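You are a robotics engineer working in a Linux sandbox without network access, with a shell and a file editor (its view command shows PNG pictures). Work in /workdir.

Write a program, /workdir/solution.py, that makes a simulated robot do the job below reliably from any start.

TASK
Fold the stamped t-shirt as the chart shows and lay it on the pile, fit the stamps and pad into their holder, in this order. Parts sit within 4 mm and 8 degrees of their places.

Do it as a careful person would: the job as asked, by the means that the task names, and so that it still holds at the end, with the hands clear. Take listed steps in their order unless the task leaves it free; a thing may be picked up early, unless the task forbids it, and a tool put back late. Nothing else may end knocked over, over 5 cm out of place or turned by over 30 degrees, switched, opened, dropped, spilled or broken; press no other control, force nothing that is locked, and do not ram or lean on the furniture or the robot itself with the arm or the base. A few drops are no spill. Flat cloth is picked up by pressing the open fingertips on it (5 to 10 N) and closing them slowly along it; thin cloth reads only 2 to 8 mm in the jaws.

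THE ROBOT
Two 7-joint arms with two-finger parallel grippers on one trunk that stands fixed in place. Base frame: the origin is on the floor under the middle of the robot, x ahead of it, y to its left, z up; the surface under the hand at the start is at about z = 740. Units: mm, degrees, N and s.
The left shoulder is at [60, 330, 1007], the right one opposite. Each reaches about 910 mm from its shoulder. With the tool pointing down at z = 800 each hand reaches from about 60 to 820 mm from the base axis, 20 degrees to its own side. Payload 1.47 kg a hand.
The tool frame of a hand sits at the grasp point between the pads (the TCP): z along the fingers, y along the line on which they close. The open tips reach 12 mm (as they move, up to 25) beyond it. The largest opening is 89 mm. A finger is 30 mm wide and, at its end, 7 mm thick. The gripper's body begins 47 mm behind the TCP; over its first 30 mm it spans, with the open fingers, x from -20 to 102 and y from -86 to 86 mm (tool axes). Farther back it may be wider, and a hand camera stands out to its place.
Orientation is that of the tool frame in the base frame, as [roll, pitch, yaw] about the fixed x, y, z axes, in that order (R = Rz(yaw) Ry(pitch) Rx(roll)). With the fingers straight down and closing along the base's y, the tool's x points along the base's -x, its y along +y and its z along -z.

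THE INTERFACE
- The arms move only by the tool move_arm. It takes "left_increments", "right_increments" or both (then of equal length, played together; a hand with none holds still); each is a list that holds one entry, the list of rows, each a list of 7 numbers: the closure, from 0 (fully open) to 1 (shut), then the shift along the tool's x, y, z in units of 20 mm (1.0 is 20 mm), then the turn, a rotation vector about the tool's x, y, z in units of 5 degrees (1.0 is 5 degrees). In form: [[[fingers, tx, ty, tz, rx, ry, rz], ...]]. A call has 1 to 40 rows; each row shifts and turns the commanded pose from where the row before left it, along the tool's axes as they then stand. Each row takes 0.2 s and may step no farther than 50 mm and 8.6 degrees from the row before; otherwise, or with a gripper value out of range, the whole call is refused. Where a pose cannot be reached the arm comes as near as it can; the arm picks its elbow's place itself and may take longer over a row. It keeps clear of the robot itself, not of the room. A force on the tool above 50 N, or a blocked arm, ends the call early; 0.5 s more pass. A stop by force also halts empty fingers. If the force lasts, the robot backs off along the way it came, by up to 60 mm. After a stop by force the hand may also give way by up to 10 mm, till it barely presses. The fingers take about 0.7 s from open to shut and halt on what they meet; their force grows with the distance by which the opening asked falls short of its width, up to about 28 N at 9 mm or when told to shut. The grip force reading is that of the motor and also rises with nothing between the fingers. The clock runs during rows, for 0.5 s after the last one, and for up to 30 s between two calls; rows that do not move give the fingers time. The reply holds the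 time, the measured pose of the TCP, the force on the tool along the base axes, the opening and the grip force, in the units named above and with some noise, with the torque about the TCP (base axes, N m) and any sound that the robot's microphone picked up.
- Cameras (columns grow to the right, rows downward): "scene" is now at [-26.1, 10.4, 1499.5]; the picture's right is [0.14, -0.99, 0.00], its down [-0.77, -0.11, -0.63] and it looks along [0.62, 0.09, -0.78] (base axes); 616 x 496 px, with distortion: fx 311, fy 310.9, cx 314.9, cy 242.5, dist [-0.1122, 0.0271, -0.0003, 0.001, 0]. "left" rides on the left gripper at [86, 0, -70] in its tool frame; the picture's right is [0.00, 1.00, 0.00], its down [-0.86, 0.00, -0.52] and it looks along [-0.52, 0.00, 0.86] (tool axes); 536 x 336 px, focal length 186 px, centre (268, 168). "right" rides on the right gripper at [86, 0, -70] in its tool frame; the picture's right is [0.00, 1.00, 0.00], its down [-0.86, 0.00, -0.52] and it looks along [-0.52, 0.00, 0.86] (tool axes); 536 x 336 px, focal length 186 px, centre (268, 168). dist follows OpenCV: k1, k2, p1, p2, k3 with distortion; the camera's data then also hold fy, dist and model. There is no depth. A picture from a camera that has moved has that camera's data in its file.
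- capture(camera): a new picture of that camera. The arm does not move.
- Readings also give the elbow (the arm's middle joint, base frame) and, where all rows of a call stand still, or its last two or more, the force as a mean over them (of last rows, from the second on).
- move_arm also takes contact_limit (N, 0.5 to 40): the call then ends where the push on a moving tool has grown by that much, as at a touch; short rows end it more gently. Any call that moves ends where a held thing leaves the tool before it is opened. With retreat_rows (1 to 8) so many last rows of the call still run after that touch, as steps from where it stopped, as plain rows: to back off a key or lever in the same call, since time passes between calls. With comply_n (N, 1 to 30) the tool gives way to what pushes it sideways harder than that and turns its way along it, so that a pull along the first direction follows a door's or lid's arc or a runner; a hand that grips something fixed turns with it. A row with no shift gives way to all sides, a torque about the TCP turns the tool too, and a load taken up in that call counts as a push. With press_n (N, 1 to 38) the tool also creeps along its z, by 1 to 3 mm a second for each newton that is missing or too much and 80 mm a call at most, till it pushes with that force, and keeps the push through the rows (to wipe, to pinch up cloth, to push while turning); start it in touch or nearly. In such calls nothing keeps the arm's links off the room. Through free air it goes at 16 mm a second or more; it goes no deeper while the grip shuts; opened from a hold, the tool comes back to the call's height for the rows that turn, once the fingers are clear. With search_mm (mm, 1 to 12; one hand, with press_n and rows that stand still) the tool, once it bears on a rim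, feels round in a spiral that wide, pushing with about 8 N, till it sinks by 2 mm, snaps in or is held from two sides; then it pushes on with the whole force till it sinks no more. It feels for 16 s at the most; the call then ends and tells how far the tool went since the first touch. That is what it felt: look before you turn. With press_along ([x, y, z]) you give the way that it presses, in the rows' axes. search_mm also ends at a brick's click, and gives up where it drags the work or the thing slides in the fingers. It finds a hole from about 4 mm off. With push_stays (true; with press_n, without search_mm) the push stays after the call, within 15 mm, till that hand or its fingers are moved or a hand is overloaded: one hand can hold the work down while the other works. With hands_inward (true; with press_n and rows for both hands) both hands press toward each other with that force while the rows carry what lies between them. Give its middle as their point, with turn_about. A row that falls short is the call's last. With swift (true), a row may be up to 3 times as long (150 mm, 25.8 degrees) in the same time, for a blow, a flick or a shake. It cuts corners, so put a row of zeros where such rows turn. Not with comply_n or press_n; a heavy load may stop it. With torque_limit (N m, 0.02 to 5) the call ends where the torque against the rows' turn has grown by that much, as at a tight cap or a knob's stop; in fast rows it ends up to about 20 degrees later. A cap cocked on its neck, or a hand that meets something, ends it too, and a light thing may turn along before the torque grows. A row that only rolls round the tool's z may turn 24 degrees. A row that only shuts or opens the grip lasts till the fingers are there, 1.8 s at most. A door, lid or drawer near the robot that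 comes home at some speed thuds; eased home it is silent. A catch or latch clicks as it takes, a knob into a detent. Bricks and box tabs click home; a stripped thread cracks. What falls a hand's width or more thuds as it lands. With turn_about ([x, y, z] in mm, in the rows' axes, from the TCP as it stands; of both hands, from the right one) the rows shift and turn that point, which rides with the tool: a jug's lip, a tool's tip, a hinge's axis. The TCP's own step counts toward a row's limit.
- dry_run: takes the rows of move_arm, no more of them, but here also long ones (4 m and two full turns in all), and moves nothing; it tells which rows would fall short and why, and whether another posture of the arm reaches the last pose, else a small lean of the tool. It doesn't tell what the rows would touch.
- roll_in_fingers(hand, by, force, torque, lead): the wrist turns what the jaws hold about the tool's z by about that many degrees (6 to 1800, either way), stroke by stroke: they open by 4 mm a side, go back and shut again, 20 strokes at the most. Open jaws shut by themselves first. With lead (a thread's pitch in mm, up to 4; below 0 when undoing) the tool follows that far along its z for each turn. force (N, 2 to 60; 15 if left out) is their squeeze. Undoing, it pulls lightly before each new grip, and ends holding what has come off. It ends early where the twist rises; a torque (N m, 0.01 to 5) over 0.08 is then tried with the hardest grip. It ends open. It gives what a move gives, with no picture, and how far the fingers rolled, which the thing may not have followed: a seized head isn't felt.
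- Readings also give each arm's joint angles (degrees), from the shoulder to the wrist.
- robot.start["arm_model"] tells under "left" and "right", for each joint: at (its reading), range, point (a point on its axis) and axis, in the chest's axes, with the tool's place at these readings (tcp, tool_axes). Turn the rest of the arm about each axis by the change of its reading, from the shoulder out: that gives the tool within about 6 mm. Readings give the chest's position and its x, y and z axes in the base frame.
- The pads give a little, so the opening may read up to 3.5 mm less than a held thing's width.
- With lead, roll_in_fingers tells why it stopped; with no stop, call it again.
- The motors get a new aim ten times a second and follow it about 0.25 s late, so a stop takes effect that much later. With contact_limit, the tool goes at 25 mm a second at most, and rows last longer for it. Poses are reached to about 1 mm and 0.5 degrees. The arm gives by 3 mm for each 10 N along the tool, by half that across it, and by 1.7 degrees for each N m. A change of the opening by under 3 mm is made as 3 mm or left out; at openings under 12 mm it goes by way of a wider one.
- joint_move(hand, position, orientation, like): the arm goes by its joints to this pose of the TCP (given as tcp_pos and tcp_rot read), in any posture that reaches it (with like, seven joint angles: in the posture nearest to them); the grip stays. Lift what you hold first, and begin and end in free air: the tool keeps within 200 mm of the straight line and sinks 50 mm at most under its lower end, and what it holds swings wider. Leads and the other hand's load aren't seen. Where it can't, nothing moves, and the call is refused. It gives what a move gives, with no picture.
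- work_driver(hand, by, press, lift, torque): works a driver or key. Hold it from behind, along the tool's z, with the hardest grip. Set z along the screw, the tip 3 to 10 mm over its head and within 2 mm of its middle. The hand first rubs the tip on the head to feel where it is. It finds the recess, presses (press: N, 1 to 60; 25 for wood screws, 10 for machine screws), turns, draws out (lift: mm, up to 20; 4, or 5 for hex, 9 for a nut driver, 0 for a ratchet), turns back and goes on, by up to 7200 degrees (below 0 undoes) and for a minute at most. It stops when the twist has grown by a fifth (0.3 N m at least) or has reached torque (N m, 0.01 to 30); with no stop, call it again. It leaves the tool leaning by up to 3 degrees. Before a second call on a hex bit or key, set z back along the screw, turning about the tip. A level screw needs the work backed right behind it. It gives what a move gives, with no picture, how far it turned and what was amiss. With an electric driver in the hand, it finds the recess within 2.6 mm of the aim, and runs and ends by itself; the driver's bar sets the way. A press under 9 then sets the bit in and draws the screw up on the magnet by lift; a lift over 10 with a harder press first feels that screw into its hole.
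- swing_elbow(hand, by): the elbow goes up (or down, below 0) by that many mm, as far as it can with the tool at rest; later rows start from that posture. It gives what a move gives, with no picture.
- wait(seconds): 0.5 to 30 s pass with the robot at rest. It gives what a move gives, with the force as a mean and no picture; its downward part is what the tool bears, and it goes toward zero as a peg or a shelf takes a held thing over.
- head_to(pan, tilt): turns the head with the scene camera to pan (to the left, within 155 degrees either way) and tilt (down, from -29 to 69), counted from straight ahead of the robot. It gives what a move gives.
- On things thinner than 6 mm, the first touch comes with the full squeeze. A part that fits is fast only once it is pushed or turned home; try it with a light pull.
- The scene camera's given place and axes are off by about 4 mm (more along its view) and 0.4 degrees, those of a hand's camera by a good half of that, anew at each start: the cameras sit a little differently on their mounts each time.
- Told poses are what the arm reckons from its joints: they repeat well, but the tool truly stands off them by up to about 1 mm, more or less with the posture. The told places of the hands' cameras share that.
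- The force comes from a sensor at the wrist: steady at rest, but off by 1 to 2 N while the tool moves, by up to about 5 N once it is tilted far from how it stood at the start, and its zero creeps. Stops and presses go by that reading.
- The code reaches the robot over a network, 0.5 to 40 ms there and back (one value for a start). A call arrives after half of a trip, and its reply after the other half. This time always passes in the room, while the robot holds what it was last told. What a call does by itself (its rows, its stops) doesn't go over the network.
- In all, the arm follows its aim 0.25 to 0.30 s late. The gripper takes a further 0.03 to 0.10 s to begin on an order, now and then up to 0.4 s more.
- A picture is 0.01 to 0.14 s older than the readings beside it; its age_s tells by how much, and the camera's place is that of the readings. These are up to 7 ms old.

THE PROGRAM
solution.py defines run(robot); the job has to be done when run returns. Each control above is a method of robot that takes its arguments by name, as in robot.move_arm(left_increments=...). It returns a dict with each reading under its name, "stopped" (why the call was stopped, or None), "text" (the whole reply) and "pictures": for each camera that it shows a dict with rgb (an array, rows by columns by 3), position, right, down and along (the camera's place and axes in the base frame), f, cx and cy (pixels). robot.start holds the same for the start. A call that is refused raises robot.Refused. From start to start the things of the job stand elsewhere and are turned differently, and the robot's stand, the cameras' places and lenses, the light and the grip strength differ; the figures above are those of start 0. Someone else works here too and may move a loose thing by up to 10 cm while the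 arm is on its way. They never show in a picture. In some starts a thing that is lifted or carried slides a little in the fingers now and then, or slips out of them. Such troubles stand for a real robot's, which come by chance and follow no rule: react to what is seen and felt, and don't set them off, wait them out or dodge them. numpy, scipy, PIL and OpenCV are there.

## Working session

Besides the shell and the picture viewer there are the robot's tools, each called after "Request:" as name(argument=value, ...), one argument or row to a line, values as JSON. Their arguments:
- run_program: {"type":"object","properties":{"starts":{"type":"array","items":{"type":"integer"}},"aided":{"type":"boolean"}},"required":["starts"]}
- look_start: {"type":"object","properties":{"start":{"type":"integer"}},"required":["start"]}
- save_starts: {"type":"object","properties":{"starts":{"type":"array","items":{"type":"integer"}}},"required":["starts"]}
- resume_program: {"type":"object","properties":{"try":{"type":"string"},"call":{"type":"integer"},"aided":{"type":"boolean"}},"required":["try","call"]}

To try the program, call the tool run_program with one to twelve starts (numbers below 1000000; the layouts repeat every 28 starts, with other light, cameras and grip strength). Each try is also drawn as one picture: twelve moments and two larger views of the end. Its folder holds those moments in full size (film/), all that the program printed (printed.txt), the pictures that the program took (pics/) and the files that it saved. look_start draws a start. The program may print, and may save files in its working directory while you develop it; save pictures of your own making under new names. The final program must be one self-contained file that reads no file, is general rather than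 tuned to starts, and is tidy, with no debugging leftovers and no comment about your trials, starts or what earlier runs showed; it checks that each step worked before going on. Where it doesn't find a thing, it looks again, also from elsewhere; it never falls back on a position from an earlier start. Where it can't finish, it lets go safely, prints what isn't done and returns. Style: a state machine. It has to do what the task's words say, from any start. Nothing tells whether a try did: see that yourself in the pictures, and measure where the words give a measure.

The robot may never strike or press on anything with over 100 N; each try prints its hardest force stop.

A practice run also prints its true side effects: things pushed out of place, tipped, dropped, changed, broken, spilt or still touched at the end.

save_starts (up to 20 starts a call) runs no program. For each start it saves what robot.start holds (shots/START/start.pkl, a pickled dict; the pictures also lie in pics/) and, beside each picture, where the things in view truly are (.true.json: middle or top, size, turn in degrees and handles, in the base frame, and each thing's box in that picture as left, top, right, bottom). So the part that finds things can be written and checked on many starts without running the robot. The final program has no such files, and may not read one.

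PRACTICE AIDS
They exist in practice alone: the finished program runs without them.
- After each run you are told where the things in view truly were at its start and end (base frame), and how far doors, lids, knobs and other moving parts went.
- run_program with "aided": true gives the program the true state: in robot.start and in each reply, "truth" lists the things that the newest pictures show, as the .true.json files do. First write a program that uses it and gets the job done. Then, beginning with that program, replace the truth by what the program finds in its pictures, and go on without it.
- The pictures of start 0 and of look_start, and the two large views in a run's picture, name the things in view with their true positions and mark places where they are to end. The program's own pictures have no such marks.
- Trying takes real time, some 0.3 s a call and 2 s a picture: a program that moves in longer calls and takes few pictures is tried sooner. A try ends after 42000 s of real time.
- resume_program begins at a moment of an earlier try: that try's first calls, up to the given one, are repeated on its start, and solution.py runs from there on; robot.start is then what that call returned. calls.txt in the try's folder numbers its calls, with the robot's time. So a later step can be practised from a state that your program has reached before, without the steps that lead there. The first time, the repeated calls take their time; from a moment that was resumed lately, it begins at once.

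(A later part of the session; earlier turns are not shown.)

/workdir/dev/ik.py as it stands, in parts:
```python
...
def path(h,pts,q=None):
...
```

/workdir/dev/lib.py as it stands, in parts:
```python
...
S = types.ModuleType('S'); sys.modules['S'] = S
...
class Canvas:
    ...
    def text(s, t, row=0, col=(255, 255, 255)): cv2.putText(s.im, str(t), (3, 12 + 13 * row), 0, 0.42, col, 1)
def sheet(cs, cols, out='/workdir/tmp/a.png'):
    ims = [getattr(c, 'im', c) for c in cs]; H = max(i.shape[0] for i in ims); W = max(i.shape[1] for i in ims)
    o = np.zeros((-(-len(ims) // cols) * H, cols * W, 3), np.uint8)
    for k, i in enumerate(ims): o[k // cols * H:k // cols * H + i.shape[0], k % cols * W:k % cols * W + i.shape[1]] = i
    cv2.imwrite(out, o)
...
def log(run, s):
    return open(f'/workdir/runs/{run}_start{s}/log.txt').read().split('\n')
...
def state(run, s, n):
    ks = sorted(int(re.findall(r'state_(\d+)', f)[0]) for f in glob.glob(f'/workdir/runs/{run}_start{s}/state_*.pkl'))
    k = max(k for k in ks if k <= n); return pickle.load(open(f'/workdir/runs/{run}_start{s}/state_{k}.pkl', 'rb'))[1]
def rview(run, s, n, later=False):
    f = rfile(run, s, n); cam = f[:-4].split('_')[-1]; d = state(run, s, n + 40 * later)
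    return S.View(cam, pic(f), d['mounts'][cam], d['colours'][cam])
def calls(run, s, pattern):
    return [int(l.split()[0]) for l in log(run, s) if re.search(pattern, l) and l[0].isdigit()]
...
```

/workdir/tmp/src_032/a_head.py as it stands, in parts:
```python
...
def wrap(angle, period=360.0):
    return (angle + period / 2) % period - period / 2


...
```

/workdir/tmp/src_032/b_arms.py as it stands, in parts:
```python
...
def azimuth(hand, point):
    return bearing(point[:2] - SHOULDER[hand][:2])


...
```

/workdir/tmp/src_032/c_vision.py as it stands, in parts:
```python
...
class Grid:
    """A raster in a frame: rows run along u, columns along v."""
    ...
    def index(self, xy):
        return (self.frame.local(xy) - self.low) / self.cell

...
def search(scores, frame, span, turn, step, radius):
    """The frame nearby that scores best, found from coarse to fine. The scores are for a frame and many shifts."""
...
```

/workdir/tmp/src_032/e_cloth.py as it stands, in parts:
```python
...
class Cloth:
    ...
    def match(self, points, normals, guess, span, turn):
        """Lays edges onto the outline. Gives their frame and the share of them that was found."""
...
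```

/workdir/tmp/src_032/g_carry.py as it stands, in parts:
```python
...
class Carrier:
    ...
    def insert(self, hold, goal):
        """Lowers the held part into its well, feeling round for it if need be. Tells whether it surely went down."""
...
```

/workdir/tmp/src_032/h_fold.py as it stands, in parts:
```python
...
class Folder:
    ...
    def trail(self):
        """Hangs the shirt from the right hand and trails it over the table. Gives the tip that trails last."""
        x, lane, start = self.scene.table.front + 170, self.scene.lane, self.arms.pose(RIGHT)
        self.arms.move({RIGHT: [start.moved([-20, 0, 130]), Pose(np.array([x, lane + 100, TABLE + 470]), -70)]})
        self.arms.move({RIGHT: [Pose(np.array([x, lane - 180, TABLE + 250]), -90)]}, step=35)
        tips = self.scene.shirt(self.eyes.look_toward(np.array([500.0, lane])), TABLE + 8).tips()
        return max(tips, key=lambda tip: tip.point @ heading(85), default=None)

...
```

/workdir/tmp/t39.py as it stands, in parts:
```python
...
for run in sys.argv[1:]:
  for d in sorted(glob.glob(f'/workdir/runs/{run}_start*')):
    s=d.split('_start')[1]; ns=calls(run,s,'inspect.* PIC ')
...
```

Request:
run_program(
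  starts=[534,537,538,541,542,543,545,546,548,549,550,554],
)

```text
start 534: the program ran to its end; ended at 651 s after 398 calls; force stops 0; side effects: none; picture: runs/032_start534/film.png
truly, at the start (base frame, mm): stamped t-shirt middle [570.0, -195.0, 766.0], its own corners (two of the hem, then the upper outer ends) [[588.0, -201.0, 741.0], [551.0, -145.0, 741.0], [527.0, -110.0, 745.0], [639.0, -265.0, 741.0]], the middle of its top edge [564.0, -78.0, 741.0], 24% lying open; stamp holder middle [655.0, 264.0, 748.0], turned 137.0 degrees; round fabric stamp middle [467.0, 269.0, 754.0], turned 98.0 degrees; square fabric stamp middle [476.0, -43.0, 754.0], turned -52.0 degrees; hexagon fabric stamp middle [667.0, 99.0, 754.0], turned 110.0 degrees; oblong fabric stamp middle [537.0, -36.0, 754.0], turned -1.0 degrees; fabric ink pad middle [443.0, 133.0, 751.0], turned 88.0 degrees
truly, at the end (base frame, mm): stamped t-shirt middle [607.0, -532.0, 795.0], its own corners (two of the hem, then the upper outer ends) [[686.0, -453.0, 786.0], [690.0, -563.0, 786.0], [658.0, -585.0, 792.0], [629.0, -512.0, 802.0]], the middle of its top edge [729.0, -523.0, 783.0], 31% lying open; stamp holder middle [659.0, 263.0, 748.0], turned 138.0 degrees; round fabric stamp middle [681.0, 201.0, 762.0], turned 74.0 degrees; square fabric stamp middle [638.0, 239.0, 762.0], turned -42.0 degrees; hexagon fabric stamp middle [722.0, 245.0, 762.0], turned 78.0 degrees; oblong fabric stamp middle [678.0, 283.0, 762.0], turned -42.0 degrees; fabric ink pad middle [619.0, 301.0, 759.0], turned 138.0 degrees
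Trying to clear the work zone: the hexagon stamp is not squarely in the fingers
Trying to clear the work zone: stopped in row 4 (left hand): the held thing left the tool; the commanded pose is now the measured one
Trying to fit the stamps and the pad: stopped in row 5 (left hand): the held thing left the tool; the commanded pose is now the measured one
Done.

start 537: the program ran to its end; ended at 913 s after 584 calls; force stops 0; side effects: none; picture: runs/032_start537/film.png
truly, at the start (base frame, mm): stamped t-shirt middle [583.0, -172.0, 766.0], its own corners (two of the hem, then the upper outer ends) [[602.0, -175.0, 741.0], [557.0, -126.0, 741.0], [529.0, -95.0, 745.0], [662.0, -231.0, 741.0]], the middle of its top edge [560.0, -60.0, 741.0], 24% lying open; stamp holder middle [525.0, 110.0, 748.0], turned 151.0 degrees; round fabric stamp middle [679.0, 297.0, 754.0], turned -29.0 degrees; square fabric stamp middle [459.0, 258.0, 754.0], turned 92.0 degrees; hexagon fabric stamp middle [368.0, 9.0, 754.0], turned 131.0 degrees; oblong fabric stamp middle [742.0, 269.0, 754.0], turned 164.0 degrees; fabric ink pad middle [537.0, 386.0, 751.0], turned -81.0 degrees
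truly, at the end (base frame, mm): stamped t-shirt middle [484.0, -512.0, 796.0], its own corners (two of the hem, then the upper outer ends) [[567.0, -444.0, 794.0], [585.0, -547.0, 786.0], [541.0, -570.0, 792.0], [531.0, -513.0, 802.0]], the middle of its top edge [599.0, -493.0, 783.0], 28% lying open; stamp holder middle [528.0, 109.0, 748.0], turned 152.0 degrees; round fabric stamp middle [564.0, 55.0, 762.0], turned -37.0 degrees; square fabric stamp middle [513.0, 82.0, 762.0], turned 62.0 degrees; hexagon fabric stamp middle [593.0, 108.0, 762.0], turned 92.0 degrees; oblong fabric stamp middle [541.0, 134.0, 762.0], turned 152.0 degrees; fabric ink pad middle [478.0, 136.0, 759.0], turned -28.0 degrees; folded t-shirt middle [496.0, -511.0, 771.0], turned -81.0 degrees; folded t-shirt middle [505.0, -503.0, 750.0], turned -83.0 degrees
Trying to fit the stamps and the pad: the round stamp is not in its well
Trying to fit the stamps and the pad: the oblong stamp is not in its well

start 538: the program ran to its end; ended at 626 s after 353 calls; force stops 0; side effects: none; picture: runs/032_start538/film.png
truly, at the start (base frame, mm): stamped t-shirt middle [585.0, -134.0, 766.0], its own corners (two of the hem, then the upper outer ends) [[603.0, -140.0, 741.0], [567.0, -83.0, 741.0], [543.0, -48.0, 745.0], [654.0, -204.0, 741.0]], the middle of its top edge [580.0, -19.0, 741.0], 24% lying open; stamp holder middle [667.0, 105.0, 748.0], turned 59.0 degrees; round fabric stamp middle [515.0, 208.0, 754.0], turned 99.0 degrees; square fabric stamp middle [384.0, 114.0, 754.0], turned 158.0 degrees; hexagon fabric stamp middle [526.0, 281.0, 754.0], turned -28.0 degrees; oblong fabric stamp middle [528.0, 91.0, 754.0], turned 152.0 degrees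; fabric ink pad middle [439.0, 13.0, 751.0], turned 96.0 degrees
truly, at the end (base frame, mm): stamped t-shirt middle [641.0, -549.0, 797.0], its own corners (two of the hem, then the upper outer ends) [[729.0, -556.0, 793.0], [707.0, -605.0, 800.0], [683.0, -551.0, 808.0], [662.0, -541.0, 804.0]], the middle of its top edge [748.0, -603.0, 783.0], 29% lying open; stamp holder middle [669.0, 104.0, 748.0], turned 59.0 degrees; round fabric stamp middle [611.0, 70.0, 762.0], turned 75.0 degrees; square fabric stamp middle [643.0, 121.0, 762.0], turned 149.0 degrees; hexagon fabric stamp middle [664.0, 39.0, 762.0], turned -2.0 degrees; oblong fabric stamp middle [692.0, 90.0, 762.0], turned 59.0 degrees; fabric ink pad middle [699.0, 152.0, 759.0], turned -121.0 degrees
Trying to put the holder back: stopped in row 9 (left hand): the held thing left the tool; the commanded pose is now the measured one
Trying to put the holder back: stopped in row 5 (left hand): the held thing left the tool; the commanded pose is now the measured one
Trying to fit the stamps and the pad: the hexagon stamp is not where it was
Done.

start 541: the program ran to its end; ended at 555 s after 300 calls; force stops 0; side effects: none; picture: runs/032_start541/film.png
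truly, at the start (base frame, mm): stamped t-shirt middle [598.0, -203.0, 766.0], its own corners (two of the hem, then the upper outer ends) [[616.0, -208.0, 741.0], [576.0, -154.0, 741.0], [550.0, -121.0, 745.0], [672.0, -269.0, 741.0]], the middle of its top edge [584.0, -89.0, 741.0], 24% lying open; stamp holder middle [700.0, 128.0, 748.0], turned 4.0 degrees; round fabric stamp middle [527.0, 100.0, 754.0], turned 17.0 degrees; square fabric stamp middle [356.0, 184.0, 754.0], turned -136.0 degrees; hexagon fabric stamp middle [444.0, 101.0, 754.0], turned 38.0 degrees; oblong fabric stamp middle [466.0, 297.0, 754.0], turned 171.0 degrees; fabric ink pad middle [490.0, 431.0, 751.0], turned 17.0 degrees
truly, at the end (base frame, mm): stamped t-shirt middle [513.0, -570.0, 796.0], its own corners (two of the hem, then the upper outer ends) [[570.0, -492.0, 787.0], [582.0, -533.0, 797.0], [596.0, -602.0, 785.0], [491.0, -558.0, 792.0]], the middle of its top edge [616.0, -507.0, 783.0], 29% lying open; stamp holder middle [701.0, 126.0, 748.0], turned 4.0 degrees; round fabric stamp middle [641.0, 153.0, 762.0], turned -10.0 degrees; square fabric stamp middle [699.0, 157.0, 762.0], turned -176.0 degrees; hexagon fabric stamp middle [644.0, 93.0, 762.0], turned 4.0 degrees; oblong fabric stamp middle [702.0, 98.0, 762.0], turned -176.0 degrees; fabric ink pad middle [757.0, 130.0, 759.0], turned 4.0 degrees; folded t-shirt middle [523.0, -568.0, 771.0], turned -58.0 degrees; folded t-shirt middle [528.0, -567.0, 750.0], turned -61.0 degrees
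Done.

start 542: the program ran to its end; ended at 598 s after 326 calls; force stops 0; side effects: none; picture: runs/032_start542/film.png
truly, at the start (base frame, mm): stamped t-shirt middle [540.0, -232.0, 766.0], its own corners (two of the hem, then the upper outer ends) [[556.0, -242.0, 741.0], [534.0, -179.0, 741.0], [519.0, -139.0, 745.0], [592.0, -316.0, 741.0]], the middle of its top edge [561.0, -119.0, 741.0], 24% lying open; stamp holder middle [657.0, 71.0, 748.0], turned 13.0 degrees; round fabric stamp middle [517.0, 329.0, 754.0], turned 156.0 degrees; square fabric stamp middle [512.0, 197.0, 754.0], turned -41.0 degrees; hexagon fabric stamp middle [361.0, -44.0, 754.0], turned 144.0 degrees; oblong fabric stamp middle [509.0, 44.0, 754.0], turned 112.0 degrees; fabric ink pad middle [397.0, 216.0, 751.0], turned -108.0 degrees
truly, at the end (base frame, mm): stamped t-shirt middle [528.0, -648.0, 797.0], its own corners (two of the hem, then the upper outer ends) [[637.0, -651.0, 789.0], [587.0, -707.0, 791.0], [536.0, -703.0, 793.0], [536.0, -635.0, 802.0]], the middle of its top edge [637.0, -694.0, 782.0], 28% lying open; stamp holder middle [659.0, 69.0, 748.0], turned 13.0 degrees; round fabric stamp middle [596.0, 86.0, 762.0], turned 130.0 degrees; square fabric stamp middle [652.0, 101.0, 762.0], turned -77.0 degrees; hexagon fabric stamp middle [609.0, 28.0, 762.0], turned 133.0 degrees; oblong fabric stamp middle [665.0, 43.0, 762.0], turned 13.0 degrees; fabric ink pad middle [713.0, 83.0, 759.0], turned -167.0 degrees; folded t-shirt middle [533.0, -654.0, 771.0], turned -115.0 degrees; folded t-shirt middle [538.0, -651.0, 750.0], turned -118.0 degrees
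Done.

start 543: the program ran to its end; ended at 597 s after 338 calls; force stops 0; side effects: none; picture: runs/032_start543/film.png
truly, at the start (base frame, mm): stamped t-shirt middle [631.0, -130.0, 766.0], its own corners (two of the hem, then the upper outer ends) [[646.0, -141.0, 741.0], [629.0, -77.0, 741.0], [617.0, -36.0, 745.0], [675.0, -218.0, 741.0]], the middle of its top edge [661.0, -19.0, 741.0], 23% lying open; stamp holder middle [733.0, 179.0, 748.0], turned 99.0 degrees; round fabric stamp middle [528.0, 73.0, 754.0], turned 18.0 degrees; square fabric stamp middle [511.0, 342.0, 754.0], turned -125.0 degrees; hexagon fabric stamp middle [396.0, 22.0, 754.0], turned 103.0 degrees; oblong fabric stamp middle [576.0, 157.0, 754.0], turned -51.0 degrees; fabric ink pad middle [595.0, 328.0, 751.0], turned 0.0 degrees; folded t-shirt middle [620.0, -454.0, 771.0], turned -86.0 degrees
truly, at the end (base frame, mm): stamped t-shirt middle [617.0, -448.0, 795.0], its own corners (two of the hem, then the upper outer ends) [[714.0, -403.0, 789.0], [726.0, -480.0, 791.0], [651.0, -468.0, 806.0], [626.0, -430.0, 793.0]], the middle of its top edge [725.0, -436.0, 784.0], 27% lying open; stamp holder middle [735.0, 180.0, 748.0], turned 99.0 degrees; round fabric stamp middle [713.0, 119.0, 762.0], turned -6.0 degrees; square fabric stamp middle [705.0, 176.0, 762.0], turned -171.0 degrees; hexagon fabric stamp middle [773.0, 127.0, 762.0], turned 99.0 degrees; oblong fabric stamp middle [761.0, 184.0, 762.0], turned -81.0 degrees; fabric ink pad middle [726.0, 235.0, 759.0], turned -81.0 degrees
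Trying to fit the stamps and the pad: stopped in row 9 (left hand): the held thing left the tool; the commanded pose is now the measured one
Done.

start 545: the program ran to its end; ended at 219 s after 116 calls; force stops 0; side effects: none; picture: runs/032_start545/film.png
truly, at the start (base frame, mm): stamped t-shirt middle [648.0, -322.0, 766.0], its own corners (two of the hem, then the upper outer ends) [[666.0, -325.0, 741.0], [621.0, -276.0, 741.0], [592.0, -245.0, 745.0], [728.0, -380.0, 741.0]], the middle of its top edge [623.0, -210.0, 741.0], 24% lying open; stamp holder middle [567.0, -50.0, 748.0], turned 100.0 degrees; round fabric stamp middle [542.0, 275.0, 754.0], turned -84.0 degrees; square fabric stamp middle [483.0, 154.0, 754.0], turned -39.0 degrees; hexagon fabric stamp middle [430.0, -55.0, 754.0], turned -57.0 degrees; oblong fabric stamp middle [412.0, 99.0, 754.0], turned -63.0 degrees; fabric ink pad middle [683.0, 267.0, 751.0], turned -51.0 degrees
truly, at the end (base frame, mm): stamped t-shirt middle [537.0, -220.0, 768.0], its own corners (two of the hem, then the upper outer ends) [[570.0, -230.0, 745.0], [464.0, -208.0, 741.0], [472.0, -132.0, 741.0], [554.0, -290.0, 749.0]], the middle of its top edge [516.0, -145.0, 744.0], 19% lying open; stamp holder middle [565.0, 520.0, 748.0], turned -180.0 degrees; round fabric stamp middle [542.0, 275.0, 754.0], turned -84.0 degrees; square fabric stamp middle [485.0, 345.0, 754.0], turned -39.0 degrees; hexagon fabric stamp middle [434.0, 249.0, 754.0], turned -57.0 degrees; oblong fabric stamp middle [404.0, 312.0, 754.0], turned -63.0 degrees; fabric ink pad middle [683.0, 267.0, 751.0], turned -51.0 degrees
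Trying to open the shirt out: the left hand fell short
Trying to open the shirt out: the left hand fell short

start 546: the program ran to its end; ended at 298 s after 152 calls; force stops 0; side effects: none; picture: runs/032_start546/film.png
truly, at the start (base frame, mm): stamped t-shirt middle [572.0, -430.0, 766.0], its own corners (two of the hem, then the upper outer ends) [[591.0, -432.0, 741.0], [545.0, -384.0, 741.0], [515.0, -354.0, 745.0], [653.0, -486.0, 741.0]], the middle of its top edge [545.0, -318.0, 741.0], 24% lying open; stamp holder middle [695.0, 38.0, 748.0], turned 121.0 degrees; round fabric stamp middle [357.0, -45.0, 754.0], turned -166.0 degrees; square fabric stamp middle [508.0, 55.0, 754.0], turned 11.0 degrees; hexagon fabric stamp middle [408.0, -161.0, 754.0], turned 24.0 degrees; oblong fabric stamp middle [404.0, 149.0, 754.0], turned -119.0 degrees; fabric ink pad middle [492.0, 147.0, 751.0], turned -152.0 degrees; folded t-shirt middle [482.0, -619.0, 771.0], turned -82.0 degrees; folded t-shirt middle [494.0, -609.0, 750.0], turned -85.0 degrees; folding chart middle [840.0, -367.0, 873.0], turned -101.0 degrees
truly, at the end (base frame, mm): stamped t-shirt middle [604.0, -76.0, 747.0], its own corners (two of the hem, then the upper outer ends) [[517.0, -65.0, 742.0], [661.0, 131.0, 743.0], [410.0, 53.0, 744.0], [712.0, -247.0, 770.0]], the middle of its top edge [497.0, -184.0, 755.0], 59% lying open; stamp holder middle [693.0, 473.0, 748.0], turned -180.0 degrees; round fabric stamp middle [597.0, 248.0, 754.0], turned -165.0 degrees; square fabric stamp middle [501.0, 247.0, 754.0], turned 11.0 degrees; hexagon fabric stamp middle [677.0, 248.0, 754.0], turned 114.0 degrees; oblong fabric stamp middle [532.0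, 313.0, 754.0], turned -118.0 degrees; fabric ink pad middle [405.0, 280.0, 751.0], turned -152.0 degrees; folded t-shirt middle [482.0, -619.0, 771.0], turned -82.0 degrees; folded t-shirt middle [494.0, -609.0, 750.0], turned -85.0 degrees

start 548: the program ran to its end; ended at 553 s after 320 calls; force stops 0; side effects: none; picture: runs/032_start548/film.png
truly, at the start (base frame, mm): stamped t-shirt middle [474.0, -188.0, 766.0], its own corners (two of the hem, then the upper outer ends) [[490.0, -197.0, 741.0], [466.0, -135.0, 741.0], [450.0, -96.0, 745.0], [527.0, -271.0, 741.0]], the middle of its top edge [492.0, -74.0, 741.0], 24% lying open; stamp holder middle [651.0, 227.0, 748.0], turned -176.0 degrees; round fabric stamp middle [513.0, 3.0, 754.0], turned -88.0 degrees; square fabric stamp middle [424.0, 168.0, 754.0], turned 17.0 degrees; hexagon fabric stamp middle [496.0, 155.0, 754.0], turned -151.0 degrees; oblong fabric stamp middle [333.0, 258.0, 754.0], turned -126.0 degrees; fabric ink pad middle [354.0, 346.0, 751.0], turned 23.0 degrees; folding chart middle [793.0, -195.0, 873.0], turned -88.0 degrees
truly, at the end (base frame, mm): stamped t-shirt middle [507.0, -568.0, 797.0], its own corners (two of the hem, then the upper outer ends) [[584.0, -491.0, 791.0], [586.0, -575.0, 790.0], [528.0, -545.0, 806.0], [525.0, -566.0, 800.0]], the middle of its top edge [624.0, -543.0, 779.0], 29% lying open; stamp holder middle [653.0, 227.0, 748.0], turned -176.0 degrees; round fabric stamp middle [713.0, 201.0, 762.0], turned -103.0 degrees; square fabric stamp middle [655.0, 197.0, 762.0], turned 4.0 degrees; hexagon fabric stamp middle [708.0, 259.0, 762.0], turned -176.0 degrees; oblong fabric stamp middle [650.0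, 255.0, 762.0], turned -176.0 degrees; fabric ink pad middle [596.0, 224.0, 759.0], turned 4.0 degrees; folded t-shirt middle [510.0, -571.0, 771.0], turned -78.0 degrees; folded t-shirt middle [518.0, -562.0, 750.0], turned -81.0 degrees
Trying to fit the stamps and the pad: stopped in row 9 (left hand): the held thing left the tool; the commanded pose is now the measured one
Done.

start 549: the program ran to its end; ended at 492 s after 238 calls; force stops 8, the hardest at 72 N; side effects: shirt pile was pushed out of place; shirt pile was pushed out of place; picture: runs/032_start549/film.png
truly, at the start (base frame, mm): stamped t-shirt middle [549.0, -266.0, 766.0], its own corners (two of the hem, then the upper outer ends) [[567.0, -273.0, 741.0], [533.0, -215.0, 741.0], [512.0, -179.0, 745.0], [615.0, -340.0, 741.0]], the middle of its top edge [550.0, -151.0, 741.0], 24% lying open; stamp holder middle [714.0, 112.0, 748.0], turned 96.0 degrees; round fabric stamp middle [484.0, 47.0, 754.0], turned -83.0 degrees; square fabric stamp middle [557.0, 299.0, 754.0], turned -14.0 degrees; hexagon fabric stamp middle [397.0, 142.0, 754.0], turned 128.0 degrees; oblong fabric stamp middle [517.0, 173.0, 754.0], turned 151.0 degrees; fabric ink pad middle [554.0, -39.0, 751.0], turned -94.0 degrees
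truly, at the end (base frame, mm): stamped t-shirt middle [457.0, -283.0, 795.0], its own corners (two of the hem, then the upper outer ends) [[467.0, -378.0, 792.0], [386.0, -363.0, 791.0], [400.0, -309.0, 800.0], [466.0, -289.0, 793.0]], the middle of its top edge [411.0, -388.0, 783.0], 29% lying open; stamp holder middle [708.0, 296.0, 748.0], turned 180.0 degrees; round fabric stamp middle [404.0, 343.0, 754.0], turned -84.0 degrees; square fabric stamp middle [557.0, 299.0, 754.0], turned -14.0 degrees; hexagon fabric stamp middle [403.0, 487.0, 754.0], turned -142.0 degrees; oblong fabric stamp middle [499.0, 343.0, 754.0], turned 151.0 degrees; fabric ink pad middle [450.0, 264.0, 751.0], turned -94.0 degrees
Trying to put the pile back: stopped in row 3 (right hand): the force on the tool passed its limit at 50 N (the readings are from after the stop); the commanded pose is now the measured one
Trying to put the pile back: stopped in row 3 (right hand): the force on the tool passed its limit at 50 N (the readings are from after the stop); the commanded pose is now the measured one
Trying to put the pile back: stopped in row 3 (right hand): the force on the tool passed its limit at 50 N (the readings are from after the stop); the commanded pose is now the measured one
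Trying to put the pile back: stopped in row 3 (right hand): the force on the tool passed its limit at 50 N (the readings are from after the stop); the commanded pose is now the measured one
Trying to put the pile back: stopped in row 3 (right hand): the force on the tool passed its limit at 50 N (the readings are from after the stop); the commanded pose is now the measured one
Trying to put the pile back: stopped in row 3 (right hand): the force on the tool passed its limit at 50 N (the readings are from after the stop); the commanded pose is now the measured one
Trying to put the pile back: stopped in row 2 (right hand): the force on the tool passed its limit at 72 N (the readings are from after the stop); the commanded pose is now the measured one
Trying to put the pile back: stopped in row 3 (right hand): the force on the tool passed its limit at 50 N (the readings are from after the stop); the commanded pose is now the measured one

start 550: the program ran to its end; ended at 1002 s after 680 calls; force stops 0; side effects: none; picture: runs/032_start550/film.png
truly, at the start (base frame, mm): stamped t-shirt middle [615.0, -124.0, 766.0], its own corners (two of the hem, then the upper outer ends) [[629.0, -136.0, 741.0], [616.0, -70.0, 741.0], [607.0, -29.0, 745.0], [653.0, -215.0, 741.0]], the middle of its top edge [652.0, -15.0, 741.0], 24% lying open; stamp holder middle [682.0, 264.0, 748.0], turned -105.0 degrees; round fabric stamp middle [365.0, 393.0, 754.0], turned -43.0 degrees; square fabric stamp middle [495.0, 125.0, 754.0], turned 86.0 degrees; hexagon fabric stamp middle [408.0, 104.0, 754.0], turned -127.0 degrees; oblong fabric stamp middle [434.0, 208.0, 754.0], turned 48.0 degrees; fabric ink pad middle [411.0, 295.0, 751.0], turned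 36.0 degrees
truly, at the end (base frame, mm): stamped t-shirt middle [523.0, -555.0, 795.0], its own corners (two of the hem, then the upper outer ends) [[580.0, -473.0, 787.0], [623.0, -537.0, 789.0], [575.0, -586.0, 796.0], [512.0, -499.0, 798.0]], the middle of its top edge [628.0, -497.0, 783.0], 28% lying open; stamp holder middle [707.0, 252.0, 748.0], turned -105.0 degrees; round fabric stamp middle [752.0, 301.0, 762.0], turned -58.0 degrees; square fabric stamp middle [738.0, 243.0, 762.0], turned 75.0 degrees; hexagon fabric stamp middle [694.0, 315.0, 762.0], turned -104.0 degrees; oblong fabric stamp middle [655.0, 268.0, 771.0], turned 76.0 degrees; fabric ink pad middle [693.0, 198.0, 759.0], turned 75.0 degrees; folded t-shirt middle [538.0, -558.0, 771.0], turned -63.0 degrees; folded t-shirt middle [542.0, -559.0, 750.0], turned -65.0 degrees
Trying to clear the work zone: stopped in row 1 (left hand): the held thing left the tool; the commanded pose is now the measured one
Trying to fit the stamps and the pad: the oblong stamp is not where it was
Trying to fit the stamps and the pad: the oblong stamp is not where it was
Trying to fit the stamps and the pad: the oblong stamp is not where it was
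Trying to fit the stamps and the pad: the oblong stamp is not where it was
Trying to fit the stamps and the pad: the oblong stamp is not where it was
Trying to fit the stamps and the pad: the oblong stamp is not where it was
Trying to fit the stamps and the pad: the oblong stamp is not where it was

start 554: the program ran to its end; ended at 620 s after 326 calls; force stops 0; side effects: none; picture: runs/032_start554/film.png
truly, at the start (base frame, mm): stamped t-shirt middle [561.0, -195.0, 766.0], its own corners (two of the hem, then the upper outer ends) [[578.0, -204.0, 741.0], [549.0, -143.0, 741.0], [531.0, -105.0, 745.0], [620.0, -275.0, 741.0]], the middle of its top edge [571.0, -81.0, 741.0], 24% lying open; stamp holder middle [717.0, 33.0, 748.0], turned 161.0 degrees; round fabric stamp middle [480.0, 302.0, 754.0], turned -178.0 degrees; square fabric stamp middle [342.0, 295.0, 754.0], turned -96.0 degrees; hexagon fabric stamp middle [398.0, -70.0, 754.0], turned 174.0 degrees; oblong fabric stamp middle [387.0, 169.0, 754.0], turned -22.0 degrees; fabric ink pad middle [552.0, 169.0, 751.0], turned 174.0 degrees; folded t-shirt middle [502.0, -542.0, 771.0], turned -80.0 degrees; folded t-shirt middle [513.0, -531.0, 750.0], turned -83.0 degrees
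truly, at the end (base frame, mm): stamped t-shirt middle [496.0, -537.0, 796.0], its own corners (two of the hem, then the upper outer ends) [[580.0, -477.0, 787.0], [585.0, -543.0, 792.0], [554.0, -563.0, 796.0], [489.0, -501.0, 795.0]], the middle of its top edge [613.0, -520.0, 783.0], 28% lying open; stamp holder middle [720.0, 32.0, 748.0], turned 161.0 degrees; round fabric stamp middle [766.0, -17.0, 762.0], turned 125.0 degrees; square fabric stamp middle [711.0, 1.0, 762.0], turned -109.0 degrees; hexagon fabric stamp middle [784.0, 39.0, 762.0], turned 161.0 degrees; oblong fabric stamp middle [730.0, 58.0, 762.0], turned -19.0 degrees; fabric ink pad middle [668.0, 50.0, 759.0], turned 161.0 degrees; folded t-shirt middle [505.0, -541.0, 771.0], turned -79.0 degrees; folded t-shirt middle [514.0, -534.0, 750.0], turned -83.0 degrees
Trying to fit the stamps and the pad: the square stamp is not squarely in the fingers
Done.
```

```bash
cd /workdir
F() { sed -E 's/ R[0-9]+//; s/ F\[[-01], [-01], [-01]\]//g' | cut -c1-${1:-200}; }
awk '/== OPEN_OUT/{f=1} f' runs/032_start545/log.txt | F 230 | grep -v "head_to\|let_go" | head -50; echo; awk '/== OPEN_OUT/{f=1} f' runs/032_start546/log.txt | F 230 | grep -v "head_to\|let_go" | head -70
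```

```text
== OPEN_OUT call 83 t 146
84 travel<rest<overview<pinch_sleeve 10 t150 l[170, 731, 904] j[0, 0, 55] o88.8 
85 look_toward<overview<pinch_sleeve<open_out PIC scene
  .. tips [([558, -192], 132, 0.23), ([754, -382], -25, 0.32), ([516, -300], 170, 0.38)]
86 travel<close_view<look_closely<pinch_sleeve 12 t153 r[734, -389, 946] j[16, -12, -87] o88.8 
87 close_view<look_closely<pinch_sleeve<open_out PIC right
  .. tips [([755, -393], -36, 0.3), ([685, -421], -78, 0.39), ([605, -421], -127, 0.4)]
88 travel<pinch<pinch_sleeve<open_out 8 t156 r[738, -384, 837] j[0, 0, 6] o44.9 
89 pinch<pinch_sleeve<open_out<open_out 2 t157 r[738, -381, 779] j[2, -2, 7] o44.9 
90 pinch<pinch_sleeve<open_out<open_out 13 t161 r[738, -380, 767] j[2, -2, 7] o7.6 F[0, 1, 6] 
91 trail<open_out<open_out 16 t165 r[576, -81, 1137] j[24, -2, -49] o7.2 
92 trail<open_out<open_out 5 t166 r[520, 34, 1230] j[31, -12, -66] o7.2 
93 trail<open_out<open_out 11 t170 r[528, -241, 1015] j[17, 0, -79] o7.2 F[-1, 0, 0] 
94 look_toward<trail<open_out<open_out PIC scene
  .. tips [([831, -397], 3, 0.17), ([431, -194], 171, 0.29), ([451, -114], 140, 0.33), ([598, -127], 47, 0.34), ([784, -347], 36, 0.38), ([521, -104], 82, 0.42)]
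95 travel<pinch<open_out<open_out 16 t174 l[536, -88, 872] j[49, -36, -24] o45.1 
  .. ['left hand out of reach, approached as far as the arm can: row 15 (row 15: the arm would meet the other arm; short by 30.0 mm and 5.0 degrees)']
!! TROUBLE the left hand fell short
== OPEN_OUT call 98 t 179
99 travel<rest<overview<pinch_sleeve 15 t183 l[171, 731, 903] j[10, 1, -44] o60.0 r[170, -730, 902] j[-28, -3, -76] o60.4 
100 rest<overview<pinch_sleeve<open_out joint_move t184 r[170, -730, 902] j[-4, 0, -79] o60.4 
101 look_toward<overview<pinch_sleeve<open_out PIC scene
  .. tips [([434, -112], 139, 0.31), ([401, -194], 154, 0.33), ([581, -124], 45, 0.34), ([638, -280], 8, 0.39), ([618, -322], -56, 0.4)]
102 travel<close_view<look_closely<pinch_sleeve 11 t187 r[605, -324, 946] j[33, -11, -74] o88.8 
103 close_view<look_closely<pinch_sleeve<open_out PIC right
  .. tips [([605, -195], 44, 0.34), ([611, -325], -51, 0.37), ([629, -249], 17, 0.4), ([555, -329], -108, 0.41)]
104 travel<pinch<pinch_sleeve<open_out 7 t189 r[598, -307, 837] j[39, -22, -136] o44.9 F[-1, 0, 0] 
105 pinch<pinch_sleeve<open_out<open_out 2 t190 r[598, -309, 777] j[35, -28, -133] o44.9 
106 pinch<pinch_sleeve<open_out<open_out 13 t199 r[598, -308, 768] j[34, -28, -133] o7.9 F[-1, 1, 7] 
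107 trail<open_out<open_out 14 t202 r[523, 38, 1229] j[50, -25, -61] o6.8 
108 trail<open_out<open_out 11 t205 r[526, -240, 1013] j[38, 0, -79] o6.8 
109 look_toward<trail<open_out<open_out PIC scene
  .. tips [([828, -342], -50, 0.14), ([778, -362], -61, 0.25), ([811, -244], 28, 0.38), ([476, -120], 109, 0.38), ([698, -362], -115, 0.39), ([558, -134], 65, 0.39), ([444, -162], 171, 0.4)]
110 travel<pinch<open_out<open_out 16 t210 l[505, -90, 874] j[48, -33, -23] o45.1 
  .. ['left hand out of reach, approached as far as the arm can: row 15 (row 15: the arm would meet the other arm; short by 49.0 mm and 4.0 degrees)']
!! TROUBLE the left hand fell short
== OPEN_OUT call 113 t 214
114 travel<rest<overview<finish 15 t218 l[168, 729, 906] j[5, 0, -43] o60.0 r[170, -731, 904] j[-2, 0, -79] o59.5 
116 look_toward<overview<finish PIC scene
== END t 218.6 real 2321

== OPEN_OUT call 109 t 195
110 travel<rest<overview<pinch_sleeve 13 t200 l[169, 730, 907] j[-24, -4, 98] o88.7 
112 look_toward<overview<pinch_sleeve<open_out PIC scene
  .. tips [([485, -300], 135, 0.24), ([610, -522], -103, 0.24), ([682, -492], -29, 0.32), ([480, -480], -117, 0.34), ([442, -412], 178, 0.37)]
113 travel<close_view<look_closely<pinch_sleeve 10 t203 r[654, -493, 947] j[12, -6, -58] o88.7 
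114 close_view<look_closely<pinch_sleeve<open_out PIC right
  .. tips [([621, -352], 59, 0.0), ([575, -352], 95, 0.0), ([615, -526], -111, 0.21), ([687, -494], -21, 0.29)]
115 travel<pinch<pinch_sleeve<open_out 15 t207 r[666, -490, 838] j[-24, 18, 151] o45.2 
116 pinch<pinch_sleeve<open_out<open_out 2 t208 r[666, -485, 776] j[-22, 20, 150] o45.2 
117 pinch<pinch_sleeve<open_out<open_out 13 t213 r[668, -485, 768] j[-22, 20, 150] o7.1 F[0, 1, 7] 
118 trail<open_out<open_out 16 t216 r[582, -302, 1011] j[-10, 4, 76] o6.8 F[0, 0, -1] 
119 trail<open_out<open_out 16 t220 r[505, -75, 1156] j[6, 1, -19] o6.5 
120 trail<open_out<open_out 8 t222 r[467, 38, 1227] j[16, -5, -65] o6.5 F[0, 0, -1] 
121 trail<open_out<open_out 11 t225 r[470, -240, 1015] j[0, 0, -78] o6.5 
122 look_toward<trail<open_out<open_out PIC scene
  .. tips [([745, -342], -39, 0.16), ([377, -30], 155, 0.31), ([472, -230], -142, 0.33), ([695, -347], -85, 0.35), ([518, -4], 64, 0.37), ([472, 6], 85, 0.4)]
123 travel<pinch<open_out<open_out 17 t230 l[471, -7, 834] j[34, -18, -38] o44.9 
124 pinch<open_out<open_out 2 t230 l[472, -6, 773] j[30, -24, -35] o44.9 F[-1, 0, 0] 
125 pinch<open_out<open_out 13 t235 l[472, -8, 767] j[29, -24, -34] o4.4 F[-1, 1, 7] 
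126 open_out<open_out 3 t236 l[471, -7, 893] j[36, -13, -41] o4.1 r[471, -239, 1045] j[0, 0, -78] o6.5 
127 abreast<open_out<open_out 16 t240 l[450, 146, 976] j[27, 4, -68] o4.1 r[450, -267, 977] j[-3, -1, -80] o6.5 
128 abreast<open_out<open_out 8 t243 l[690, 148, 782] j[18, -17, -65] o4.1 r[689, -269, 780] j[-3, 2, -86] o6.5 
129 release<open_out<open_out 7 t245 l[705, 147, 832] j[19, -16, -66] o30.3 F[-1, 0, 0] r[703, -269, 829] j[-3, 2, -85] o29.9 
== FLATTEN call 129 t 245
130 travel<rest<overview<flatten 14 t249 l[172, 731, 903] j[-18, -2, -72] o30.3 r[171, -730, 905] j[-39, -6, -79] o29.9 
131 rest<overview<flatten joint_move t250 r[172, -730, 905] j[-3, -1, -84] o29.9 
132 look_toward<overview<flatten PIC scene
  .. tips [([720, 158], 54, 0.28), ([735, -290], -54, 0.3), ([497, -94], -161, 0.33), ([715, -167], 15, 0.34), ([715, -120], -20, 0.39)]
  .. hem None
== OPEN_OUT call 132 t 250
133 look_toward<overview<pinch_sleeve<open_out PIC scene
  .. tips [([692, 156], 60, 0.27), ([715, -274], -40, 0.3), ([480, -90], -164, 0.34)]
134 travel<close_view<look_closely<pinch_sleeve 12 t254 r[699, -278, 945] j[28, -18, -77] o88.7 
135 close_view<look_closely<pinch_sleeve<open_out PIC right
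  .. tips [([586, -152], 153, 0.17), ([714, -288], -62, 0.23), ([698, -152], 49, 0.27)]
136 travel<pinch<pinch_sleeve<open_out 5 t255 r[704, -270, 838] j[34, -28, -124] o45.2 
137 pinch<pinch_sleeve<open_out<open_out 2 t256 r[703, -269, 777] j[34, -31, -121] o45.2 
138 pinch<pinch_sleeve<open_out<open_out 13 t265 r[705, -267, 768] j[33, -32, -121] o8.5 F[0, 1, 8] 
139 trail<open_out<open_out 15 t269 r[467, 39, 1227] j[48, -19, -59] o8.2 
140 trail<open_out<open_out 11 t272 r[471, -240, 1013] j[32, 7, -84] o5.4 
141 look_toward<trail<open_out<open_out PIC scene
  .. tips [([745, -340], -48, 0.19), ([437, -230], -157, 0.32), ([550, 30], 48, 0.33), ([412, -42], 160, 0.38), ([445, -170], -176, 0.42)]
142 travel<pinch<open_out<open_out 14 t276 l[543, 22, 834] j[27, -17, -46] o45.6 
143 pinch<open_out<open_out 2 t277 l[542, 22, 774] j[25, -21, -44] o45.6 
144 pinch<open_out<open_out 13 t281 l[543, 20, 770] j[24, -21, -44] o2.4 F[-1, 0, 6] 
145 open_out<open_out 3 t283 l[543, 21, 895] j[29, -14, -48] o2.4 r[471, -239, 1043] j[31, 7, -84] o5.4 
146 abreast<open_out<open_out 16 t287 l[420, 146, 1002] j[25, 7, -69] o2.4 r[419, -267, 1002] j[28, 12, -91] o5.4 
147 abreast<open_out<open_out 9 t290 l[690, 148, 782] j[17, -16, -65] o2.4 r[690, -268, 782] j[25, -22, -72] o5.4 
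148 release<open_out<open_out 7 t293 l[705, 148, 831] j[18, -15, -67] o29.9 r[705, -267, 831] j[26, -20, -74] o30.3 
== FLATTEN call 148 t 293
149 travel<rest<overview<flatten 14 t296 l[172, 731, 903] j[-19, -2, -72] o29.9 r[170, -730, 905] j[-8, -1, -83] o30.3 
150 look_toward<overview<flatten PIC scene
  .. tips [([750, -294], -49, 0.26), ([412, 60], 141, 0.32), ([715, 148], 44, 0.34), ([510, 68], 73, 0.38), ([452, -162], -146, 0.39)]
  .. hem None
== OPEN_OUT call 150 t 296
152 look_toward<overview<finish PIC scene
== END t 297.7 real 3945
```

```bash
cd /workdir && cat > tmp/t40.py <<'E'
# t40.py cols cell run:start:call ... : rectified views of the table about the lane, with tips
import sys; sys.path.insert(0,'/workdir/dev')
from lib import *
cs=[]
for a in sys.argv[3:]:
    r,s,n=a.split(':'); n=int(n); v=rview(r,s,n); d=state(r,s,n); f,l=d['table'][0],d['lane']
    cv=Canvas(v,S.Grid((f-40,l-400),(f+560,l+300),float(sys.argv[2])),748); cv.text(a+f' front {f:.0f} lane {l:.0f}',0,(0,0,255)); cs.append(cv)
sheet(cs,int(sys.argv[1]))
E
python3 - <<'E'
import sys,os; sys.path.insert(0,'/workdir/dev')
from lib import *
a=[]
for s in (545,546,534,537,538,541,542,543,548,549,550,554):
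    a.append(f"032:{s}:{calls('032',s,'look_toward<trail.* PIC')[0]}")
os.system('python3 /workdir/tmp/t40.py 4 2.2 '+' '.join(a))
E
```

```text
(no output)
```

View /workdir/tmp/a.png

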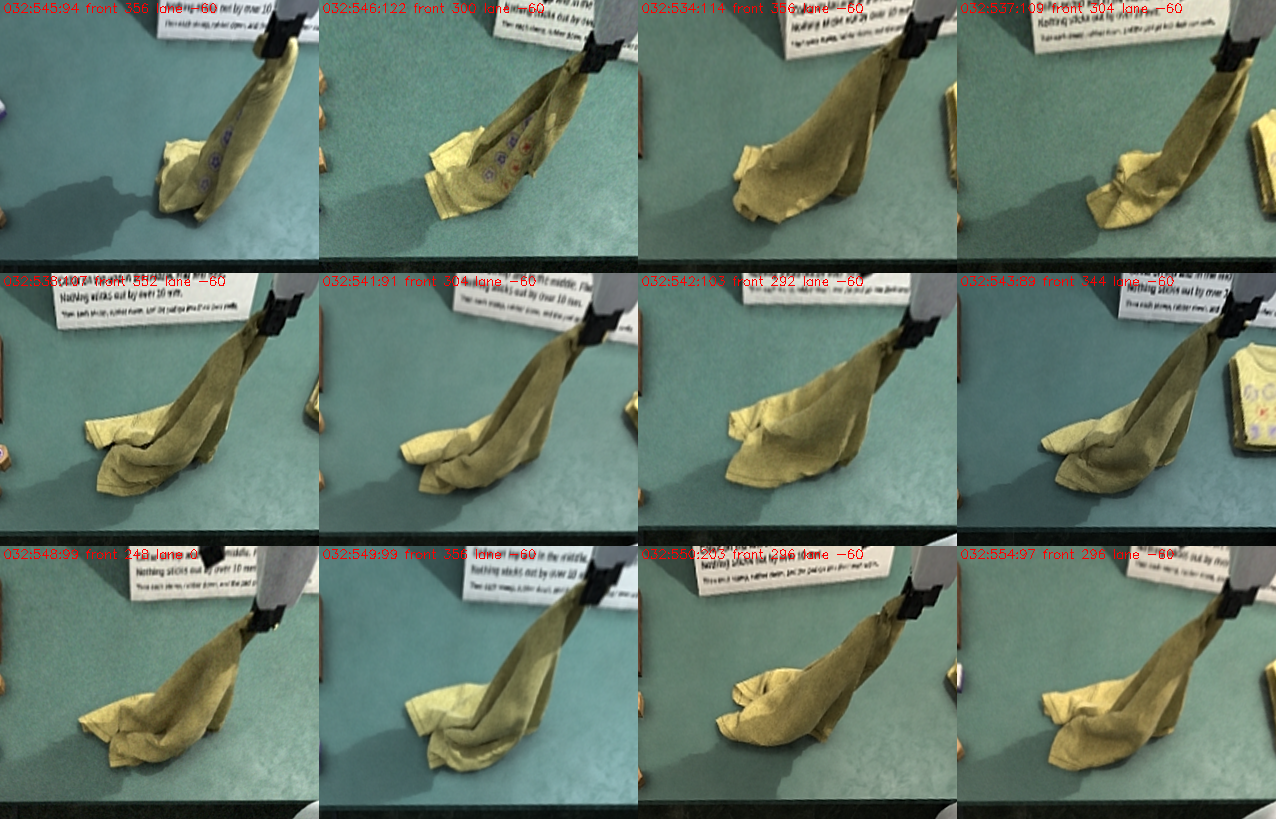

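```bash
cd /workdir && cat > tmp/t41.py <<'E'
# first open_out of each try: tip, pinch, second pinch, how many open_outs / flattens
import sys; sys.path.insert(0,'/workdir/dev')
from lib import *
for run in sys.argv[1:]:
  for d in sorted(glob.glob(f'/workdir/runs/{run}_start*')):
    s=d.split('_start')[1]; L=log(run,s)
    a=[l for l in L if re.match(r'\d+ pinch<pinch_sleeve\S* 13 ',l)]; b=[l for l in L if re.match(r'\d+ pinch<open_out\S* 13 ',l)]
    if not a: continue
    g=lambda l:(json.loads(re.search(r' [lr](\[.*?\])',l)[1]),json.loads(re.search(r' j(\[.*?\])',l)[1]),float(re.search(r' o([-\d.]+)',l)[1]))
    p,j,o=g(a[0]); n=int(a[0].split()[0]); st=state(run,s,n); lane=st['lane']; front=st['table'][0]
    i=L.index(a[0]); tips=eval([l for l in L[:i] if '.. tips' in l][-1][10:]); tip=min(tips,key=lambda t:np.hypot(t[0][0]-p[0],t[0][1]-p[1]))
    yaw=S.azimuth('right',np.array(p,float))+180-j[2]
    out=f"{run} {s} L{int(s)%28:2d} tip {tip[1]:4d} {tip[2]:.2f} yaw {S.wrap(yaw):4.0f} rel {S.wrap(yaw-tip[1]):4.0f} o {o:4.1f} j{j}"
    if b: q,_,o2=g(b[0]); out+=f" 2nd ({q[0]-front-170:.0f},{q[1]-lane:.0f}) o {o2}"
    print(out,'opens',sum(l.startswith('== OPEN_OUT') for l in L),'flat',len([l for l in L if re.match(r'\d+ flatten<flatten wait',l)]))
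E
python3 tmp/t41.py 022 023 024 031 032 | sort -k3,3 -s | cut -c1-150
```

```text
024 452 L 4 tip  -25 0.29 yaw    6 rel   31 o  6.8 j[-11, 12, 147] 2nd (61,85) o 8.0 opens 2 flat 1
024 456 L 8 tip  -71 0.31 yaw  -61 rel   10 o  7.7 j[49, -21, -110] 2nd (19,113) o 3.6 opens 1 flat 1
024 457 L 9 tip  -34 0.30 yaw  -28 rel    6 o  7.2 j[39, -36, -146] 2nd (62,82) o 4.0 opens 1 flat 1
031 504 L 0 tip  -62 0.31 yaw  -57 rel    5 o  7.7 j[41, -40, -111] 2nd (-7,102) o 4.4 opens 1 flat 1
031 505 L 1 tip  -15 0.30 yaw  -34 rel  -19 o  6.9 j[47, -45, -136] 2nd (-3,84) o 5.7 opens 1 flat 1
031 507 L 3 tip  -36 0.31 yaw  -30 rel    6 o  6.8 j[42, -40, -144] 2nd (28,83) o 7.1 opens 1 flat 1
031 508 L 4 tip  -32 0.30 yaw   -8 rel   24 o  8.9 j[4, -3, 160] 2nd (37,92) o 4.1 opens 2 flat 1
031 511 L 7 tip  -21 0.31 yaw   17 rel   38 o  6.8 j[-8, 24, 134] 2nd (-33,12) o 8.1 opens 1 flat 1
031 512 L 8 tip  -66 0.30 yaw  -55 rel   11 o  7.5 j[46, -19, -115] 2nd (24,112) o 4.3 opens 1 flat 1
032 534 L 2 tip  -34 0.29 yaw  -34 rel    0 o  7.2 j[46, -42, -140] 2nd (4,75) o 4.3 opens 1 flat 1
032 537 L 5 tip  -20 0.29 yaw  179 rel -161 o  7.0 j[10, -9, 10] 2nd (-53,2) o 4.3 opens 1 flat 1
032 538 L 6 tip  -31 0.27 yaw  -25 rel    6 o  7.2 j[36, -34, -144] 2nd (55,100) o 4.4 opens 1 flat 1
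032 541 L 9 tip  -34 0.31 yaw  -28 rel    6 o  7.6 j[37, -35, -146] 2nd (6,106) o 4.1 opens 1 flat 1
032 542 L10 tip  -45 0.28 yaw  -41 rel    4 o  7.6 j[37, -32, -138] 2nd (72,86) o 4.3 opens 1 flat 1
032 543 L11 tip  -62 0.31 yaw  -59 rel    3 o  7.2 j[40, -39, -111] 2nd (21,100) o 8.1 opens 1 flat 1
024 460 L12 tip  -37 0.29 yaw  -32 rel    5 o  8.5 j[36, -32, -137] 2nd (21,100) o 7.2 opens 1 flat 1
024 488 L12 tip  -38 0.28 yaw  -33 rel    5 o  7.6 j[34, -31, -136] 2nd (12,102) o 5.2 opens 1 flat 1
031 516 L12 tip  -38 0.28 yaw  -31 rel    7 o  7.0 j[34, -31, -138] 2nd (23,91) o 4.8 opens 1 flat 1
032 545 L13 tip  -36 0.30 yaw  169 rel -155 o  7.6 j[2, -2, 7] opens 3 flat 0
032 546 L14 tip  -21 0.29 yaw   16 rel   37 o  7.1 j[-22, 20, 150] 2nd (2,52) o 4.4 opens 3 flat 0
024 463 L15 tip  -51 0.31 yaw  -37 rel   14 o  7.5 j[24, -15, -140] 2nd (8,107) o 4.5 opens 1 flat 1
031 519 L15 tip  -51 0.31 yaw  -38 rel   13 o  7.7 j[24, -16, -139] 2nd (2,95) o 3.8 opens 1 flat 1
032 548 L16 tip  -59 0.32 yaw  -51 rel    8 o  8.1 j[34, -24, -122] 2nd (6,111) o 4.8 opens 1 flat 1
032 549 L17 tip  -45 0.27 yaw  -43 rel    2 o  7.6 j[41, -36, -138] 2nd (36,97) o 2.9 opens 1 flat 1
032 550 L18 tip  -53 0.28 yaw  -59 rel   -6 o  8.4 j[62, -60, -111] 2nd (5,111) o 3.6 opens 2 flat 1
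024 467 L19 tip  -46 0.29 yaw  -44 rel    2 o  7.3 j[41, -35, -145] 2nd (73,81) o 3.6 opens 1 flat 1
031 523 L19 tip  -59 0.29 yaw  -56 rel    3 o  7.2 j[38, -33, -133] 2nd (2,100) o 4.0 opens 1 flat 1
024 468 L20 tip  -47 0.28 yaw  -38 rel    9 o  7.2 j[27, -23, -134] 2nd (6,108) o 4.5 opens 1 flat 1
031 525 L21 tip  -71 0.30 yaw  -66 rel    5 o  8.1 j[36, -28, -96] 2nd (-2,102) o 3.9 opens 1 flat 1
024 470 L22 tip  -35 0.29 yaw  -28 rel    7 o  7.6 j[32, -28, -147] 2nd (46,93) o 3.6 opens 1 flat 1
032 554 L22 tip  -40 0.27 yaw  -43 rel   -3 o  6.5 j[51, -47, -132] 2nd (52,101) o 3.1 opens 1 flat 1
024 471 L23 tip  -52 0.31 yaw  -47 rel    5 o  8.4 j[35, -31, -122] 2nd (-15,109) o 7.2 opens 1 flat 1
031 527 L23 tip  -37 0.29 yaw  -42 rel   -5 o  8.2 j[52, -47, -127] 2nd (24,105) o 3.9 opens 1 flat 1
024 474 L26 tip  -57 0.29 yaw  -47 rel   10 o  8.1 j[28, -22, -129] 2nd (12,102) o 4.7 opens 1 flat 1
024 475 L27 tip  -56 0.30 yaw  -51 rel    5 o  6.4 j[53, -52, -149] 2nd (65,95) o 5.1 opens 1 flat 1
```

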